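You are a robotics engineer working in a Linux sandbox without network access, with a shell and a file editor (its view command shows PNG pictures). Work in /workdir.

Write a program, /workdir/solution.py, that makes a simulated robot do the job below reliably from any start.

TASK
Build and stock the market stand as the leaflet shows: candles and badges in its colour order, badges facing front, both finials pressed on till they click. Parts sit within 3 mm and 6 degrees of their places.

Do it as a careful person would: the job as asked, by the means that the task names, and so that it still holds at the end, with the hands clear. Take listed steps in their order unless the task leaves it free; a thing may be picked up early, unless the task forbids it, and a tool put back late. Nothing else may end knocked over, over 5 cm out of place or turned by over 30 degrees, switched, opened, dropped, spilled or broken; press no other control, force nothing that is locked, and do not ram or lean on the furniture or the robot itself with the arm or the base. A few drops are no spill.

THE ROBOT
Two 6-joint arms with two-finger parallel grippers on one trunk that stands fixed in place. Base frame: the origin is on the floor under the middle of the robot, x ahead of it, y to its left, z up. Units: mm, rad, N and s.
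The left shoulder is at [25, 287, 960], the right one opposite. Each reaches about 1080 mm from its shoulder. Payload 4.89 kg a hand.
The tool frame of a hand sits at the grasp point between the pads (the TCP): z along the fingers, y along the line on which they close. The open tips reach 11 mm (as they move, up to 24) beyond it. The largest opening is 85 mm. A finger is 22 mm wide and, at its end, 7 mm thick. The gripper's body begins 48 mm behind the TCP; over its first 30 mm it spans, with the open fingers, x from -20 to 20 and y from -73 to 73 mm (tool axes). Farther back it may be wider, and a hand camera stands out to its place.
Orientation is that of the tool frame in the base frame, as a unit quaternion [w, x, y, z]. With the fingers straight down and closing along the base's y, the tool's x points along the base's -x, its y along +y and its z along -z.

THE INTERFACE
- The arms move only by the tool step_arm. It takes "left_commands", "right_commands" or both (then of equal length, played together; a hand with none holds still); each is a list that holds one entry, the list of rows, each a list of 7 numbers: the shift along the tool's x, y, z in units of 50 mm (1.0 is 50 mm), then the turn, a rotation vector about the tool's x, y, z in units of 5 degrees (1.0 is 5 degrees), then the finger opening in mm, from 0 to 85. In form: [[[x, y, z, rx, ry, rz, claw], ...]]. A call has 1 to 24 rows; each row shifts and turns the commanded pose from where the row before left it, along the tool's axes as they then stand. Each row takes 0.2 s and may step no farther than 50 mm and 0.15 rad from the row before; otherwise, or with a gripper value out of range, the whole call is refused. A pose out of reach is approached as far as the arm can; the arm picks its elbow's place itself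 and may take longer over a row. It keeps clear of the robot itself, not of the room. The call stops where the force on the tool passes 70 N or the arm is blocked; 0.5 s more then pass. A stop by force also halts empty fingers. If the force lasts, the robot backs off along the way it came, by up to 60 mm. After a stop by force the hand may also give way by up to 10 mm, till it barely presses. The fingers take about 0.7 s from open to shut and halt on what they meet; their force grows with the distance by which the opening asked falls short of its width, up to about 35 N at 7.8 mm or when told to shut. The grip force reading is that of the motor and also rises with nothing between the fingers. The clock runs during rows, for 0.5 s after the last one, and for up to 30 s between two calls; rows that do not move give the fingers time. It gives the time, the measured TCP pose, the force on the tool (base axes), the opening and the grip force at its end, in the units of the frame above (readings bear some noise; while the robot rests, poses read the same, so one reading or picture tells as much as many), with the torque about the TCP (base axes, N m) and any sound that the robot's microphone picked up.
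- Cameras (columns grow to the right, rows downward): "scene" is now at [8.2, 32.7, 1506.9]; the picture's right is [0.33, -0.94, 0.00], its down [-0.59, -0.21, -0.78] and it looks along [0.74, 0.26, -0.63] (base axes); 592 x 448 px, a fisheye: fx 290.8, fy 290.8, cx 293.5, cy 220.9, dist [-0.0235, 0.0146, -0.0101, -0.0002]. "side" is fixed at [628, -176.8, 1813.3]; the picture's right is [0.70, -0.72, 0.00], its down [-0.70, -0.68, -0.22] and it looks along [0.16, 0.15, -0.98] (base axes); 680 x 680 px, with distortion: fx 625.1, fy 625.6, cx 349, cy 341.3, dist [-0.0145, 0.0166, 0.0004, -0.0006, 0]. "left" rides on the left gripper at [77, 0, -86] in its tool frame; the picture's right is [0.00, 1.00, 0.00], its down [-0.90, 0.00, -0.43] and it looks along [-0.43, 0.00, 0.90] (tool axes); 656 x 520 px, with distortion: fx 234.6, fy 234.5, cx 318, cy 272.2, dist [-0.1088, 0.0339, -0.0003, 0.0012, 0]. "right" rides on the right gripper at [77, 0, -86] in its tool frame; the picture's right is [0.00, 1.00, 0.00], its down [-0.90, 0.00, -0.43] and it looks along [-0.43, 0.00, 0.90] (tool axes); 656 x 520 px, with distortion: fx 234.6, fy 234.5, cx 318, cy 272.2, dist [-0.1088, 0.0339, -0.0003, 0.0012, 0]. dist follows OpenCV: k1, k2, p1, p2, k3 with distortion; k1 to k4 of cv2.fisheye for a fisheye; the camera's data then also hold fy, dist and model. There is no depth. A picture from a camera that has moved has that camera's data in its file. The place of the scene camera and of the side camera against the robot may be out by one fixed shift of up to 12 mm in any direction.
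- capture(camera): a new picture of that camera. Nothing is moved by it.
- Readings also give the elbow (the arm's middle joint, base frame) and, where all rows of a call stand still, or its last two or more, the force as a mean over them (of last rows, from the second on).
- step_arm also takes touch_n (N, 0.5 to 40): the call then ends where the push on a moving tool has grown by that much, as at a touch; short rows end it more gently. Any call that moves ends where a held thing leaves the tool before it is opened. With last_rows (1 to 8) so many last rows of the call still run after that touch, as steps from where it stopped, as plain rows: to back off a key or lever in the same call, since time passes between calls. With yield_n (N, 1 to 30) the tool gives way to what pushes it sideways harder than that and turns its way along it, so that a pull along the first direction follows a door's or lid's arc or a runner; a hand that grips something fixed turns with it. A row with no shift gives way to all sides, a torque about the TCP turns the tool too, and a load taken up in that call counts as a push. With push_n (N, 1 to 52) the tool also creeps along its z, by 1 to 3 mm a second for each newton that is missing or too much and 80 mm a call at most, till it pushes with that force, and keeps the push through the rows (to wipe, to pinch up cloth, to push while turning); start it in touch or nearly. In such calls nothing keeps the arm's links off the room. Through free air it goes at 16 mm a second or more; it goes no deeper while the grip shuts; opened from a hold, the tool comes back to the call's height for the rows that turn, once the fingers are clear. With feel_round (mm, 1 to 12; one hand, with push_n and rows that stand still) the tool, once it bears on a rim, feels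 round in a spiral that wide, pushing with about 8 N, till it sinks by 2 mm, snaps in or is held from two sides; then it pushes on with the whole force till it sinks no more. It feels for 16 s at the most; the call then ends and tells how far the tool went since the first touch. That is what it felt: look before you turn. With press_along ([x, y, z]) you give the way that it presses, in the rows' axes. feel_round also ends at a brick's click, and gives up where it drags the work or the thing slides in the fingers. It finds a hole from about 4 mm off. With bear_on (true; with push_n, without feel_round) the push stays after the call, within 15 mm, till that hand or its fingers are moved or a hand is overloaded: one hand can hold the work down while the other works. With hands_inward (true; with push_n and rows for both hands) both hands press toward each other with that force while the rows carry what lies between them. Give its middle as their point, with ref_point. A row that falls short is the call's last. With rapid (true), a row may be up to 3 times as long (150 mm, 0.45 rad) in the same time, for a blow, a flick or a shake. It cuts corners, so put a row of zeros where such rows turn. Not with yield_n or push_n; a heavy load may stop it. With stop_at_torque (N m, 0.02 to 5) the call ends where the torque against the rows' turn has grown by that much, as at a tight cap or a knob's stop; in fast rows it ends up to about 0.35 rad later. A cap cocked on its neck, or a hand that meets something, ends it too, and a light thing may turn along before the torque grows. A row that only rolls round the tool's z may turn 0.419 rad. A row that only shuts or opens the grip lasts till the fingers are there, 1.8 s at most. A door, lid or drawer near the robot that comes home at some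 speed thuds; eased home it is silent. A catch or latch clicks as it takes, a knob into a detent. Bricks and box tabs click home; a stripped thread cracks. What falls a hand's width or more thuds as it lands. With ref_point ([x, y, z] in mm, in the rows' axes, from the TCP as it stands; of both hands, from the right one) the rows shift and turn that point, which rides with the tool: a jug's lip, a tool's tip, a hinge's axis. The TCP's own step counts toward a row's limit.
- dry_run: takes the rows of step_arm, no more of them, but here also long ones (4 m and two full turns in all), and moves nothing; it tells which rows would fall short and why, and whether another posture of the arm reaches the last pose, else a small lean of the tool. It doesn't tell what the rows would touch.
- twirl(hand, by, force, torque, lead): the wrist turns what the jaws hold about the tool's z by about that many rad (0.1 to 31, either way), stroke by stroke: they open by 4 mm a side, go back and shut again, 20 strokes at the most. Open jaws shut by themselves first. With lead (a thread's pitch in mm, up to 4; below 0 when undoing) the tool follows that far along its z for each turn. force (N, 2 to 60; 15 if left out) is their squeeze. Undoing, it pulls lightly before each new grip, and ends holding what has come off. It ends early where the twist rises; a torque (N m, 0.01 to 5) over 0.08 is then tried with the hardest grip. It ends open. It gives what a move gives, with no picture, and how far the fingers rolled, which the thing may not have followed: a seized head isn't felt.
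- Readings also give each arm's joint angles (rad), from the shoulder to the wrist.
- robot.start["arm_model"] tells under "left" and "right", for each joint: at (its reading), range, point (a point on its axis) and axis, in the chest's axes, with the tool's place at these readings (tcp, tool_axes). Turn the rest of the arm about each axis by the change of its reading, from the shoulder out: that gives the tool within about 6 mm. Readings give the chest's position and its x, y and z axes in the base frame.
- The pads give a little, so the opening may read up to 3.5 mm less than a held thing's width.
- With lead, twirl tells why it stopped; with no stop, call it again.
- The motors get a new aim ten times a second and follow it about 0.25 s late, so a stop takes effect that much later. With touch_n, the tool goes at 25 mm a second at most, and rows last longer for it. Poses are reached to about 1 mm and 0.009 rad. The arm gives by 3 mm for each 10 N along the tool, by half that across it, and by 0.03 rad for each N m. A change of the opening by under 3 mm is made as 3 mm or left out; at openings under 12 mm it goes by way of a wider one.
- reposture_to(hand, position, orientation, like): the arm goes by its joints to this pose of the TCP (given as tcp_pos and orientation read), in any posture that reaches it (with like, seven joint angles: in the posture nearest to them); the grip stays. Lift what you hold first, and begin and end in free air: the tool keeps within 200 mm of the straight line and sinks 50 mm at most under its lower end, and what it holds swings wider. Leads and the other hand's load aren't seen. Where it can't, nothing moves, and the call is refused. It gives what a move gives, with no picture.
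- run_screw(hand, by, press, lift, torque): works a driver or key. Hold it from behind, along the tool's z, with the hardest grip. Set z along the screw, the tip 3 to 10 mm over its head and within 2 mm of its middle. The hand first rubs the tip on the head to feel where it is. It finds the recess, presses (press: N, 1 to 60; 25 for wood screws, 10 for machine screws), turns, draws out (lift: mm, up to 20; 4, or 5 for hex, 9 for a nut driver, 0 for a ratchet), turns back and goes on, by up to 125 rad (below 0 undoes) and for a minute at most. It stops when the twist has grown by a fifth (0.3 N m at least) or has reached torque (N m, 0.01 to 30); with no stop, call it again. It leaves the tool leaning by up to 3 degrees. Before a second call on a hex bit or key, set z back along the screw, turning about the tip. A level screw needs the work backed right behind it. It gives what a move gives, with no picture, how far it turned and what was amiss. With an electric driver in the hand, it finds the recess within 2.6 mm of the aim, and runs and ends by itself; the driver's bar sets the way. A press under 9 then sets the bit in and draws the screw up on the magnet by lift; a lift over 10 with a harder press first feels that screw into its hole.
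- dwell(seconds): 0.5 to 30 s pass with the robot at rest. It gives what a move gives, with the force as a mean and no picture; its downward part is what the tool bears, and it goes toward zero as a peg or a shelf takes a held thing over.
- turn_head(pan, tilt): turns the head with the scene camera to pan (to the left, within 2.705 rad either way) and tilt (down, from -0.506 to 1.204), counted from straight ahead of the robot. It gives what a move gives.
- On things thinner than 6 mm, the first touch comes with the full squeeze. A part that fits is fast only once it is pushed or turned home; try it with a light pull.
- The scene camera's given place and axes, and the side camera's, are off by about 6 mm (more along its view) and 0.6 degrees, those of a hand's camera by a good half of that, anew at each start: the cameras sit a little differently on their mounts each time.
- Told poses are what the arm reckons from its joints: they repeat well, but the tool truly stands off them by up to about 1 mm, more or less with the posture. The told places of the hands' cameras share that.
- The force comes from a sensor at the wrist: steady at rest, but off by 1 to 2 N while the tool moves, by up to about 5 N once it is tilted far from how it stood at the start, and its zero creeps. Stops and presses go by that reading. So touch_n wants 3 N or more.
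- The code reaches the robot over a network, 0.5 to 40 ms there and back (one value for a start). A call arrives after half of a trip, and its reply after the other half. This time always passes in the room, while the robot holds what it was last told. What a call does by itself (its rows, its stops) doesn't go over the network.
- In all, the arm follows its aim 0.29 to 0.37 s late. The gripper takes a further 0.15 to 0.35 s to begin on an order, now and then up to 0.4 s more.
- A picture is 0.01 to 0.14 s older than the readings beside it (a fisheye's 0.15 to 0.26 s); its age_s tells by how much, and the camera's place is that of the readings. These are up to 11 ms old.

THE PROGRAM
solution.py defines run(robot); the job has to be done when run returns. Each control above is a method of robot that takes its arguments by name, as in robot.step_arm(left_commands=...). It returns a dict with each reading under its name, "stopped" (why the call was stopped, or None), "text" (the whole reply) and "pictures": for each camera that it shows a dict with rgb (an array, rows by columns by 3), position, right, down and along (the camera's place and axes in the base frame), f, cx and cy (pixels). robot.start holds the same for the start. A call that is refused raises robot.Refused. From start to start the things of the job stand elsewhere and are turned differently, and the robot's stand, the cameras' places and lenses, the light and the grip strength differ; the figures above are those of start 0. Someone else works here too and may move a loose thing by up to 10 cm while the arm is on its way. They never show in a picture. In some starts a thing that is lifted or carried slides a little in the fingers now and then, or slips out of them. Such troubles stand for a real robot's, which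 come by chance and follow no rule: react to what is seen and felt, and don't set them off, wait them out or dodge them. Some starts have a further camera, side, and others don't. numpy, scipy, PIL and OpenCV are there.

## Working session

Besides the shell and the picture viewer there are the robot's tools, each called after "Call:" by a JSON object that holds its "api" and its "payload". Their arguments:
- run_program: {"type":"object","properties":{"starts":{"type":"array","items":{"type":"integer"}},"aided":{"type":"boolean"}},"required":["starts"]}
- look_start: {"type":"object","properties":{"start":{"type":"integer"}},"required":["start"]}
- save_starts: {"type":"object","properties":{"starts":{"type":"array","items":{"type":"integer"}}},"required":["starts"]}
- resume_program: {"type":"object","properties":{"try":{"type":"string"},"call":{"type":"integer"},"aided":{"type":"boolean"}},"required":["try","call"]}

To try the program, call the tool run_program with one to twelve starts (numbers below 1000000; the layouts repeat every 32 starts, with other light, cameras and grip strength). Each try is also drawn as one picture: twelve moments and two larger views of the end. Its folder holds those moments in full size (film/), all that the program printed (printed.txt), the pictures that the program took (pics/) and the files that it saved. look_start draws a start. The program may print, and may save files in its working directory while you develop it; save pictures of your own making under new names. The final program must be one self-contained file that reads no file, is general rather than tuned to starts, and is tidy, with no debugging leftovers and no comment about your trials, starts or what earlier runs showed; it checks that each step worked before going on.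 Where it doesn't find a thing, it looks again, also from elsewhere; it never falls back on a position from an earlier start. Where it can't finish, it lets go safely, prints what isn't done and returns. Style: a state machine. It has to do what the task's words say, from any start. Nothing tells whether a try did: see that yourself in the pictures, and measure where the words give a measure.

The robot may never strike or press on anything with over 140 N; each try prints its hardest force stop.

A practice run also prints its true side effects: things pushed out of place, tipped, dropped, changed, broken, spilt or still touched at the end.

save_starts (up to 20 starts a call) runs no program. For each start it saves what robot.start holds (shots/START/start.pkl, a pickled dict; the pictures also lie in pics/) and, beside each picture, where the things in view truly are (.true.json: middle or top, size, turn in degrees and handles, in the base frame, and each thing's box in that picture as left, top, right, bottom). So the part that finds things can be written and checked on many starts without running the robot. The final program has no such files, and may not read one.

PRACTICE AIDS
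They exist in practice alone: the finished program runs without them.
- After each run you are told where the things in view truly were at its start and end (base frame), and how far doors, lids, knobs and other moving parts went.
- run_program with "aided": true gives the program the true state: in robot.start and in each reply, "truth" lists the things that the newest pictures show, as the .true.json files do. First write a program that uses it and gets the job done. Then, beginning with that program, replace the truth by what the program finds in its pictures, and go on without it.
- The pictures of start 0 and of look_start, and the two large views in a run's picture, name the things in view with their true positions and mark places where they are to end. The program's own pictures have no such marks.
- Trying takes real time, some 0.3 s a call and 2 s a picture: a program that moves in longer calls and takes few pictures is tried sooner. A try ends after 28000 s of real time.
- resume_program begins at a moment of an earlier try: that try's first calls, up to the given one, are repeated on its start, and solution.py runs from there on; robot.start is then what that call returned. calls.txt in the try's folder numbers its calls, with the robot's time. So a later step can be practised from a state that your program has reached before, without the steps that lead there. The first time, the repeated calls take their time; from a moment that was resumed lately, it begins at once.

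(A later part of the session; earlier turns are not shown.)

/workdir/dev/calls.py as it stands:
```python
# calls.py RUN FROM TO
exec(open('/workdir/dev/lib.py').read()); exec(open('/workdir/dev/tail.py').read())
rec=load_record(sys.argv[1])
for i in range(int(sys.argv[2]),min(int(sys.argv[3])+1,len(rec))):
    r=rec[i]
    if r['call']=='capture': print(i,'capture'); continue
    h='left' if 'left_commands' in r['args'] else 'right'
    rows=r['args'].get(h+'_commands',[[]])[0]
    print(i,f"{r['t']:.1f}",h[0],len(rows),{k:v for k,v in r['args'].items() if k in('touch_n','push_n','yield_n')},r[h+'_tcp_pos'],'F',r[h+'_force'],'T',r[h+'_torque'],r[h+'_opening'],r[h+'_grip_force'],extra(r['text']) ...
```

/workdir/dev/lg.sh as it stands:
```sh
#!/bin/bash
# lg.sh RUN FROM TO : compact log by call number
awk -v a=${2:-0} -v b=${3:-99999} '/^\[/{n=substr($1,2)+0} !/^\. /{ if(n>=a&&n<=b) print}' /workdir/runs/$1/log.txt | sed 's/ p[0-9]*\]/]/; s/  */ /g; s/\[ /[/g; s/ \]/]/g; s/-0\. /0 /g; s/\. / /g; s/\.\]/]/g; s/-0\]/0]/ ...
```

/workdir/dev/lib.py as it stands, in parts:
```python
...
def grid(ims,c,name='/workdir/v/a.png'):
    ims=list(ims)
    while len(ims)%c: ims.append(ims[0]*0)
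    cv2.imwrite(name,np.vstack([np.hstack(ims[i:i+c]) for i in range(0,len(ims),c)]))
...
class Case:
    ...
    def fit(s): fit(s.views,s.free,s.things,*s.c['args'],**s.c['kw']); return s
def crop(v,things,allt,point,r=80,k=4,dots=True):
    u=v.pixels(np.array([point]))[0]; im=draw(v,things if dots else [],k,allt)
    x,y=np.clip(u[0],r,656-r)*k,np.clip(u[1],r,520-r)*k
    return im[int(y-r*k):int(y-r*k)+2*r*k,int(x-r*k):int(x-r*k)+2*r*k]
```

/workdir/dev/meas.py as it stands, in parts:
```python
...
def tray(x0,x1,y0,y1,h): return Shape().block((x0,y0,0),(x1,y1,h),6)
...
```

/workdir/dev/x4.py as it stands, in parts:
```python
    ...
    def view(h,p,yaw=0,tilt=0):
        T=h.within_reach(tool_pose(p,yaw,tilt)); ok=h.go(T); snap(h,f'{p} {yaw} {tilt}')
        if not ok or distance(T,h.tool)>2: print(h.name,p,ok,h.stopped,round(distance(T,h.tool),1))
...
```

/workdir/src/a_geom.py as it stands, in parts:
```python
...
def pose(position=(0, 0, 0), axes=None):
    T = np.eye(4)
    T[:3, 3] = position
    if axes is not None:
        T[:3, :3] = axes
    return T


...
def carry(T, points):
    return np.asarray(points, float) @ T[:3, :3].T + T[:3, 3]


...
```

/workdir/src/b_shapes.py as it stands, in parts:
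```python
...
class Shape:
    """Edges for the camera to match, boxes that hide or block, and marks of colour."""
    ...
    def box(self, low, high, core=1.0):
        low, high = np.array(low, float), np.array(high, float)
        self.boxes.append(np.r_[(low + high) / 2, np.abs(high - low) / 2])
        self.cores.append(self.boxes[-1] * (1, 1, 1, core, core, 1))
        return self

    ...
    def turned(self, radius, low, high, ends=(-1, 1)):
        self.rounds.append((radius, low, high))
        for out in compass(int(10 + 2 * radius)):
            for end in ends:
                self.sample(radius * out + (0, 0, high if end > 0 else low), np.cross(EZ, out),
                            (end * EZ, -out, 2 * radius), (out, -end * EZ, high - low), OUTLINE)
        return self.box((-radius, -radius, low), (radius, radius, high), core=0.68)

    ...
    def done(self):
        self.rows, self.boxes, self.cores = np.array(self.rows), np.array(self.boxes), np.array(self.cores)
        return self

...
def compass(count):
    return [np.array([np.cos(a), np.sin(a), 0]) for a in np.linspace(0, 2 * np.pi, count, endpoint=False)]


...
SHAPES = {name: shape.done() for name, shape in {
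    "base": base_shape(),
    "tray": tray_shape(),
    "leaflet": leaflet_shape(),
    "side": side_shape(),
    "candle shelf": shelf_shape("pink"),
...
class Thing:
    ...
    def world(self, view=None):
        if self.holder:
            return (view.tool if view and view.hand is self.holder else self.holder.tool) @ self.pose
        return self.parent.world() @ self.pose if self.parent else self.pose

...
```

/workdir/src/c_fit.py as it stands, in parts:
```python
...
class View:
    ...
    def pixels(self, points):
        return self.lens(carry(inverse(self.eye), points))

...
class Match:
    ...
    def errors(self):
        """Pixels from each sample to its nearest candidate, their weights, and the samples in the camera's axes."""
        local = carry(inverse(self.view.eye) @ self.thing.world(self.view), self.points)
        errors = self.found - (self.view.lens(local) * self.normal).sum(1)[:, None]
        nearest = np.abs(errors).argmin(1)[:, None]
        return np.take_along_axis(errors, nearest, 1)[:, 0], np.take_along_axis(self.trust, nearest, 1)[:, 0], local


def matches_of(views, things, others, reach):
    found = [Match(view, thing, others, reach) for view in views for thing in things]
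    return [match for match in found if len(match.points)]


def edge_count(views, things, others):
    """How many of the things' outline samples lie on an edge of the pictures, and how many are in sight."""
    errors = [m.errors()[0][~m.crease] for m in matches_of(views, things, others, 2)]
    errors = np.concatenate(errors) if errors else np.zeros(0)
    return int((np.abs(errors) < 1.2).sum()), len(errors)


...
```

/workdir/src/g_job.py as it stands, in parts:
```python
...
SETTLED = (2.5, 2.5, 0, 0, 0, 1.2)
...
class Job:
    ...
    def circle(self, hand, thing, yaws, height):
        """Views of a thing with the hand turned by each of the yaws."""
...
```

```bash
cd /workdir && dev/lg.sh 009_start5 0 1000 | tail -8; python dev/calls.py 009_start5 78 200 | tail -8; echo; dev/lg.sh 009_start12 0 1000 | grep -A22 'amber post' | head -50; echo; dev/lg.sh 009_start26 0 100 | tail -22; grep -n "heard\|thud" runs/009_*/log.txt | head
```

```text
[74 117s] sink 25 [0.4 0.2 0.9 -0.1 -0.9 0.1] [-4.9 -1.1 14.6]
[77 121s] verify [0.5 0.2 -1.4 0.1 -0.5 0] (126, 136) 0.98
[77 121s] == brown side right [0 8 0] 0.0
[81 126s] spot [-0.8 -1 -0.1] (111, 121) 1.0 skew [0.2 -0.2 1.2]
[84 130s] spot [1.1 0.5 -0.3] (70, 102) 0.79 skew [0.1 0 -0.1]
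[86 132s] at grip [0 -0.3 -0.5] None [0.1 -0.6 0.7]
[87 134s] grasp 8.7 [0.1 0.4 1] [0.2 0.4 -0.6]
[89 137s] > stopped in row 3 (right hand): the held thing left the tool
82 127.2 r 2 {} [904.8, -458.8, 879.4] F [0.3, -0.4, 0.6] T [0.05, 0.02, 0.03] 17.6 0.0  
83 130.3 r 2 {'touch_n': 6} [905.0, -458.6, 819.2] F [0.1, -0.6, 0.9] T [0.06, -0.01, 0.03] 17.6 0.1  
84 capture
85 131.3 r 1 {'touch_n': 4} [905.0, -457.3, 813.8] F [-0.4, -0.5, 0.2] T [0.08, -0.07, 0.03] 17.6 0.0  
86 132.4 r 2 {'touch_n': 4} [905.1, -458.6, 811.9] F [0.1, -0.6, 0.7] T [0.1, 0.04, 0.03] 17.6 0.0  
87 133.9 r 1 {} [905.1, -458.4, 811.8] F [0.1, 0.4, 1.0] T [0.1, 0.04, 0.06] 8.7 41.9  
88 135.7 r 5 {'touch_n': 15} [905.2, -458.6, 831.9] F [-0.4, -0.5, -0.9] T [0.06, -0.1, 0.04] 8.7 41.3  
89 137.0 r 3 {} [904.9, -459.0, 926.8] F [0.3, -0.3, -0.1] T [0.02, 0.02, 0.01] 0.0 33.9 stopped in row 3 (right hand): the held thing left the tool; STOP

[359 471s] == amber post right [0 16 0] 0.5
[363 475s] spot [0.1 0.4 -0.4] (124, 127) 1.0 skew [0.2 0.1 0.9]
[366 480s] spot [-0.3 0.3 -0.5] (81, 104) 0.95 skew [0.2 0 0.6]
[368 482s] at grip [-0.3 0.4 0.2] None [-0.4 -0.6 0.4]
[369 483s] grasp 13.9 [-0.3 -0.7 1.1] [-1.1 -0.6 0.1]
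[374 491s] align part [2.1 0 -0.1 0.1 -1 0] (39, 55) base [-0.6 -0.9 0 0 0 -0.3] (288, 323) skew [-0.1 -0.1 -0.2]
[377 495s] sink 9 [-0.4 -0.4 11.1 -0.2 -0.3 -0.2] TOUCH [0.9 0 2.3]
[380 498s] sink 9 [0.5 -1.1 11.2 -0.2 -0.3 -0.2] TOUCH [0.6 -0.1 2]
[384 503s] sink 9 [0.5 0.2 3.1 -0.1 -0.4 -0.2] [1 0.2 0.4]
[385 504s] sink 10 [1.2 0.4 -0.5 -0.2 -0.5 -0.2] [0.2 0.6 4.2]
[388 507s] verify [0 0.2 0 1 -0.5 0.4] (2, 125) 0.03
[388 507s] == amber post right [0 16 0] 0.4
[392 512s] spot [-0.4 0.7 -0.4] (122, 127) 1.0 skew [0.2 0.1 0.6]
[395 517s] spot [-0.1 -0.3 -0.4] (74, 105) 0.95 skew [0.1 0.1 0.3]
[397 519s] at grip [0.4 -0.5 0] None [-0.3 -0.5 0.8]
[398 520s] grasp 13.9 [-0.4 -0.4 1] [0.2 0.8 0.1]
[403 526s] align part [-0.3 0.3 0.2 0.2 0.1 0] (49, 58) base [0.7 0.7 0 0 0 0.2] (383, 506) skew [-0.1 0.1 -0.3]
[407 531s] sink 9 [0.3 -0.5 3.6 0.3 0.1 -0.3] [-0.3 -0.4 0.4]
[408 533s] sink 10 [0.3 -0.3 -0.3 0.2 0 -0.3] [-0.1 -0.5 6.7]
[411 536s] verify [0 1.2 -0.6 0.4 0.5 0.2] (121, 125) 1.0
[411 536s] == cream sign left [0 16 0] 0.5
[416 544s] spot [-0.2 -0.2 0.4] (148, 148) 1.0 skew [0 0 0]
[419 548s] spot [1.1 -0.3 -0.6] (126, 136) 1.0 skew [0.1 0 -0.1]
[421 550s] at grip [0.2 -0.4 -0.4] None [0.1 -1.4 0.2]
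[422 551s] grasp 16.1 [-0.3 -1.5 0.3] [0.4 0.5 -0.3]
[427 559s] align part [-0.3 0.1 -0.1 -0.1 0 0.2] (83, 96) base [0.5 -0.3 0 0 0 0.1] (363, 421) skew [0.1 0 0.1]
[431 563s] sink 9 [0.5 -0.2 37.3 0 0.1 0] [-0.2 -0.4 -0.4]
[432 566s] sink 12 [0.4 0.1 6.7 0 0.1 0] [0 -0.4 -0.7]
[433 568s] sink 10 [0.4 -0.2 -2.2 0 -0.6 0] [-0.2 -0.4 2]
[436 570s] verify [1.4 -0.5 -5.9 -0.1 -3.1 0.8] (100, 125) 1.0
[436 570s] == red finial right [0 16 0] 1.7
[441 581s] spot [1.6 0 0] (21, 21) 1.0 skew [0.1 0 0.2]
[444 584s] spot [1.1 0.2 0.1] (22, 22) 1.0 skew [0.2 0 0.6]
[446 586s] at grip [-0.2 -0.3 -0.5] None [0.2 -0.3 0.4]

[54 85s] base [818.9 28.1 740] -122.5 [-0.9 18.7 0 0 0 -0.2] (412, 445)
[54 85s] slide to [758.9 28.1 740] -93 left 13.3
[57 89s] spot [0.1 0.8 0] (382, 435) 1.0 skew [0 -0.1 0.1]
[60 92s] spot [-0.6 0.1 0] (181, 192) 1.0 skew [0.2 -0.1 0.2]
[62 94s] at grip [0.2 -0.3 0.1] None [-0.6 0.3 1.1]
[63 96s] grasp 19.9 [-0.8 0.1 1.3] [-0.5 -0.2 0.7]
[64 99s] > stopped in row 13 (left hand): the held thing left the tool
[64 99s] slid stopped in row 13 (left hand): the held thing left the tool
[69 105s] base [796.4 22.5 740] -110.4 [1.3 21.2 0 0 0 -0.2] (423, 445)
[69 105s] slide to [756.4 22.5 740] -90 left 14.7
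[72 108s] spot [-0.6 0.8 0] (394, 435) 1.0 skew [0 0 -0.2]
[75 112s] spot [0.3 -0.2 0] (181, 191) 1.0 skew [0.1 0 0.1]
[77 114s] at grip [0.7 -1 -0.4] None [0 -0.1 0.7]
[78 115s] grasp 19.9 [0.3 1.6 1.3] [-1.2 0.7 -0.8]
[79 119s] slid None [-0.9 0 0.5] 19.9 [-0.6 -0.8 0.6]
[84 125s] base [760.3 20.2 740] -92.8 [1.6 3.4 0 0 0 0] (43, 425)
[84 125s] == brown side right [0 24 0] 0.6
[89 135s] spot [0.1 -1.7 -0.3] (147, 150) 1.0 skew [0.2 0.1 0.4]
[92 139s] spot [1.1 -0.1 -0.2] (92, 95) 0.97 skew [0.3 0 0.5]
[94 141s] at grip [-0.2 -0.1 -0.1] None [-0.3 -0.1 0.2]
[95 142s] grasp 8.8 [-0.6 -0.2 0.6] [0.2 0 -0.2]
[100 151s] align part [0.4 -0.6 -0.8 0.1 0.1 0.2] (76, 78) base [0.1 -0.7 0 0 0 -0.4] (44, 242) skew [-0.2 0 -0.4]
runs/009_start0/log.txt:465:[516 693s p81] > heard: snap
runs/009_start0/log.txt:499:[551 735s p85] > heard: snap
runs/009_start9/log.txt:197:[227 323s p45] > heard: thud
```

```bash
cd /workdir && cat > /tmp/f1.py <<'E'
exec(open('/workdir/dev/lib.py').read())
ims=[]
for call in (465,468,476,520,527,535):
    c=Case('009_start0',call,after=True); p=c.part
    ims.append(crop(c.view,[p],c.things,carry(p.world(c.view),(0,0,4)),r=45,k=5))
grid(ims,3)
E
python /tmp/f1.py
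```

```text
(no output)
```

View /workdir/v/a.png

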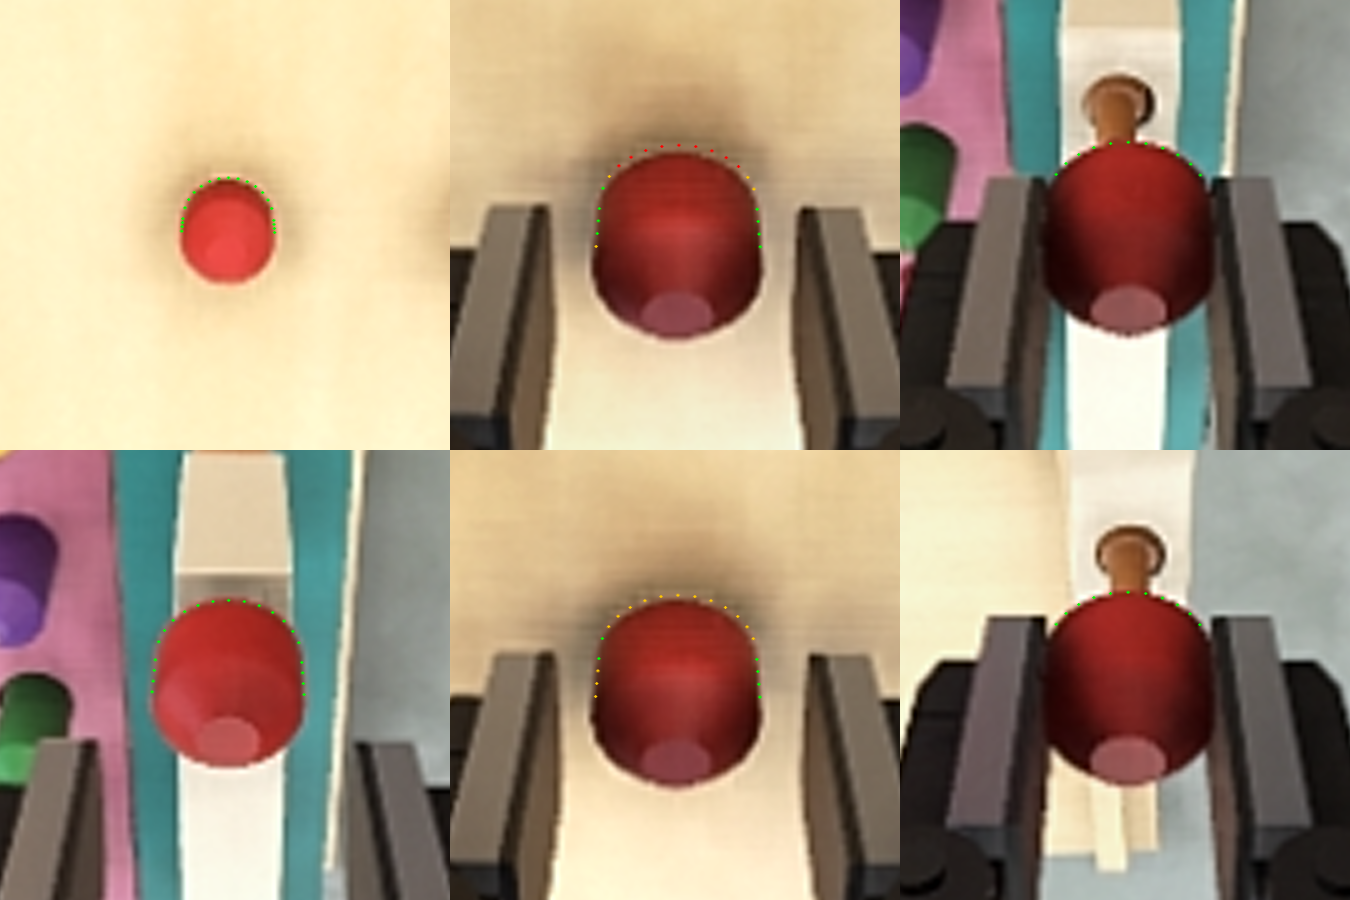

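```bash
cd /workdir && cat > /tmp/f2.py <<'E'
exec(open('/workdir/dev/lib.py').read())
ims=[]
for run,call in (('009_start0',465),('009_start0',468),('009_start0',476),('009_start0',520),('009_start12',444),('009_start0',535)):
    c=Case(run,call).fit(); p=c.part; v=c.view; T=p.world(v); k=8; r=28
    im=cv2.resize(np.clip(v.rgb[:,:,::-1],0,255).astype(np.uint8),None,fx=k,fy=k,interpolation=cv2.INTER_CUBIC)
    for rad,z,col in ((10,0,(0,255,0)),(10,10,(255,255,0)),(4,18,(255,255,255))):
        for u in v.pixels(carry(T,[rad*o+(0,0,z) for o in compass(24)])):
            cv2.circle(im,tuple(np.round(((u+.5)*k-.5)*8).astype(int)),10,col,-1,cv2.LINE_AA,3)
    u=v.pixels(carry(T,[(0,0,8)]))[0]*k
    ims.append(im[int(u[1]-r*k):int(u[1]-r*k)+2*r*k,int(u[0]-r*k):int(u[0]-r*k)+2*r*k])
grid(ims,3)
E
python /tmp/f2.py
```

```text
(no output)
```

View /workdir/v/a.png

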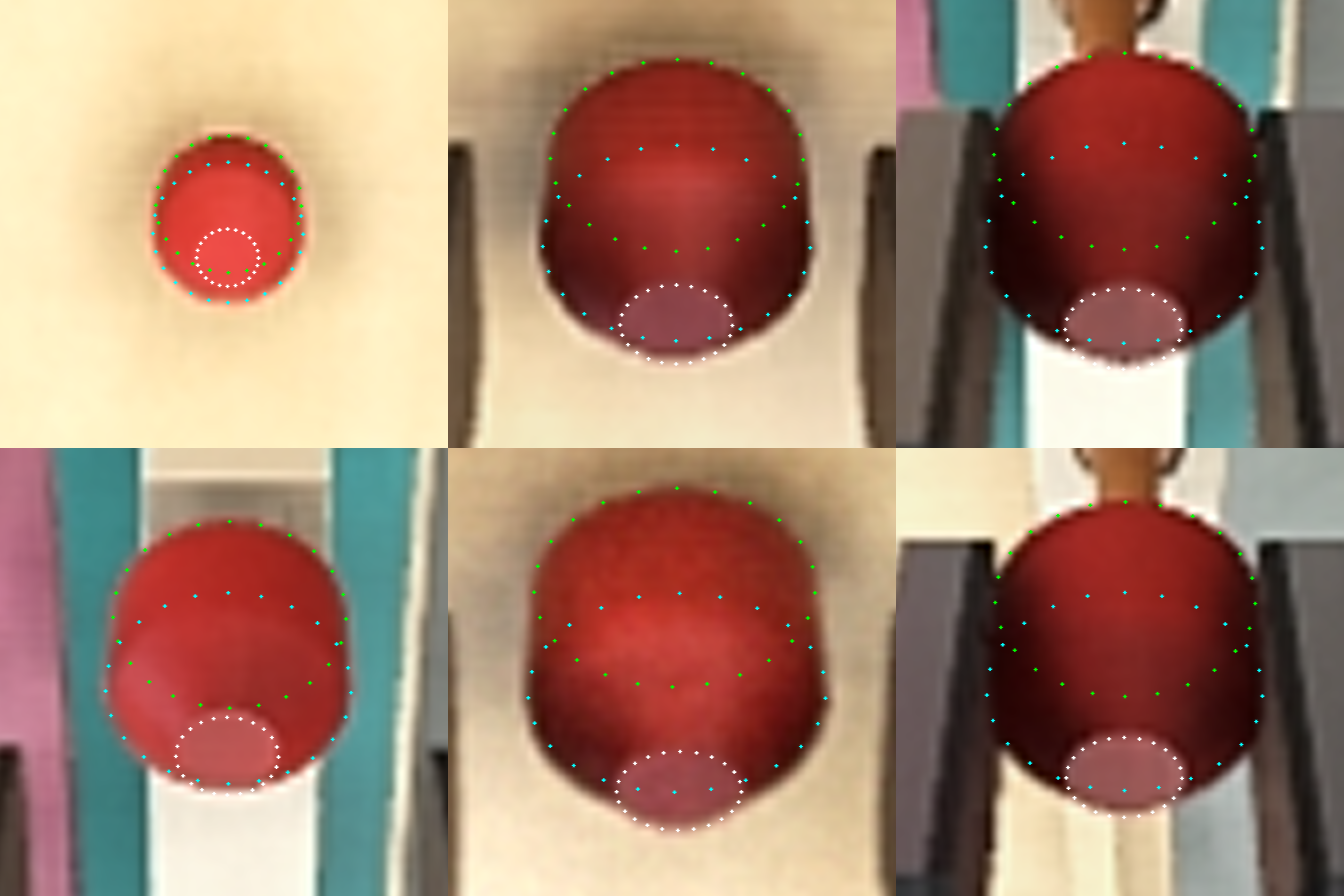

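```bash
cd /workdir && cat > /tmp/f3.py <<'E'
exec(open('/workdir/dev/lib.py').read())
def fin(foot,h,top):
    return Shape().turned(10, foot, h).turned(4,top-.1,top,(1,)).box((-7, -7, h), (7, 7, top), core=0.3).done()
for foot,h,top in ((0,11.5,18),(0.7,11.5,18),(0,11.5,17),(0,12,17.5)):
  SHAPES['finial']=fin(foot,h,top); print(foot,h,top)
  for run,a,b in (('009_start0',465,468),('009_start0',524,527),('009_start12',441,444)):
    c=Case(run,b); d=Case(run,a); v=d.view; v.hand=c.view.hand; p=c.part
    fit([v,c.view],{p.parent:SETTLED,p:(3,3,3,.05,.05,.05)},c.things,(6,3,2,2))
    print('  ',p.pose[:3,3],edge_count([v,c.view],[p],c.things),edge_count([v,c.view],[p.parent],c.things), [np.sqrt(np.mean(np.minimum(m.errors()[0]**2,1))).round(2) for m in matches_of([v,c.view],[p],c.things,2)],c.view.wobble[:3])
E
python /tmp/f3.py
```

```text
0 11.5 18
   [-29.9  31.1  17.2] (94, 102) (733, 739) [np.float64(0.53), np.float64(0.48)] [-0.2 -1.   1.2]
   [-90.   31.2  17.1] (96, 102) (752, 752) [np.float64(0.48), np.float64(0.5)] [-0.  -0.9  0.9]
   [-90.3  31.2  17.2] (87, 100) (583, 584) [np.float64(0.63), np.float64(0.53)] [ 0.1 -0.5  0.8]
0.7 11.5 18
   [-30.   30.6  17.5] (96, 102) (733, 739) [np.float64(0.48), np.float64(0.47)] [-0.2 -1.   1.2]
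   [-90.   30.7  17.4] (97, 102) (752, 752) [np.float64(0.45), np.float64(0.48)] [-0.  -0.9  0.9]
   [-90.2  30.6  17.5] (91, 100) (583, 584) [np.float64(0.59), np.float64(0.48)] [ 0.1 -0.5  0.8]
0 11.5 17
   [-30.   30.9  17.6] (94, 102) (733, 739) [np.float64(0.52), np.float64(0.5)] [-0.2 -1.   1.2]
   [-90.   31.   17.5] (95, 102) (752, 752) [np.float64(0.49), np.float64(0.51)] [-0.  -0.9  0.9]
   [-90.2  30.7  18.2] (88, 103) (581, 583) [np.float64(0.63), np.float64(0.58)] [ 0.1 -0.5  0.8]
0 12 17.5
   [-30.   31.2  17. ] (93, 102) (733, 739) [np.float64(0.57), np.float64(0.54)] [-0.2 -1.   1.2]
   [-90.   31.3  16.9] (95, 102) (752, 752) [np.float64(0.53), np.float64(0.55)] [-0.  -0.9  0.9]
   [-90.3  30.9  17.7] (87, 103) (583, 584) [np.float64(0.63), np.float64(0.62)] [ 0.1 -0.5  0.8]
```

```bash
cd /workdir && cat > /tmp/f3.py <<'E'
exec(open('/workdir/dev/lib.py').read())
def fin(foot,h,top):
    return Shape().turned(10, foot, h).turned(4,top-.1,top,(1,)).box((-7, -7, h), (7, 7, top), core=0.3).done()
for foot,h,top in ((1.5,12,19),(2,13,19),(2,13,20),(2.5,13,20),(3,14,20),(3,14,21),(4,14,21)):
  SHAPES['finial']=fin(foot,h,top); print(foot,h,top)
  for run,a,b in (('009_start0',465,468),('009_start12',441,444)):
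    c=Case(run,b); d=Case(run,a); v=d.view; v.hand=c.view.hand; p=c.part
    fit([v,c.view],{p.parent:SETTLED,p:(3,3,3,.05,.05,.05)},c.things,(6,3,2,2))
    print('  ',p.pose[:3,3],edge_count([v,c.view],[p],c.things), [np.sqrt(np.mean(np.minimum(m.errors()[0]**2,1))).round(2) for m in matches_of([v,c.view],[p],c.things,2)],c.view.wobble[:3])
c=Case('009_start0',468); print(c.view.wobble, c.part.parent.pose)
ims=[]
for run,call in (('009_start0',392-3),('009_start0',468-3),('009_start12',441),('009_start12',366)):
    c=Case(run,call).fit(); tray=c.things[1]
    ims.append(crop(c.view,[],c.things,carry(tray.world(),(-60,30,16)),r=70,k=5))
grid(ims,2)
E
python /tmp/f3.py
```

```text
1.5 12 19
   [-30.   30.5  17. ] (93, 102) [np.float64(0.49), np.float64(0.52)] [-0.2 -1.   1.2]
   [-90.2  30.6  16.6] (92, 100) [np.float64(0.55), np.float64(0.52)] [ 0.1 -0.5  0.8]
2 13 19
   [-30.   30.6  16.2] (94, 102) [np.float64(0.49), np.float64(0.45)] [-0.2 -1.   1.2]
   [-90.1  30.5  16.3] (93, 102) [np.float64(0.61), np.float64(0.53)] [ 0.1 -0.5  0.8]
2 13 20
   [-30.   30.7  15.9] (93, 102) [np.float64(0.5), np.float64(0.52)] [-0.2 -1.   1.2]
   [-90.3  30.9  15.6] (91, 100) [np.float64(0.61), np.float64(0.53)] [ 0.1 -0.5  0.8]
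2.5 13 20
   [-30.   30.5  16. ] (94, 102) [np.float64(0.47), np.float64(0.52)] [-0.2 -1.   1.2]
   [-90.2  30.6  15.7] (92, 100) [np.float64(0.55), np.float64(0.52)] [ 0.1 -0.5  0.8]
3 14 20
   [-30.   30.6  15.2] (94, 102) [np.float64(0.48), np.float64(0.45)] [-0.2 -1.   1.2]
   [-90.1  30.5  15.4] (93, 102) [np.float64(0.61), np.float64(0.53)] [ 0.1 -0.5  0.8]
3 14 21
   [-30.   30.7  14.9] (93, 102) [np.float64(0.5), np.float64(0.52)] [-0.2 -1.   1.2]
   [-90.3  30.9  14.6] (91, 100) [np.float64(0.61), np.float64(0.53)] [ 0.1 -0.5  0.8]
4 14 21
   [-29.9  30.2  15. ] (95, 102) [np.float64(0.47), np.float64(0.55)] [-0.2 -1.   1.2]
   [-90.1  30.2  14.8] (90, 100) [np.float64(0.56), np.float64(0.54)] [ 0.1 -0.5  0.8]
[0. 0. 0. 0. 0. 0.] [[  -0.     1.     0.   879.1]
 [  -1.    -0.     0.  -304.5]
 [   0.    -0.     1.   740. ]
 [   0.     0.     0.     1. ]]
```

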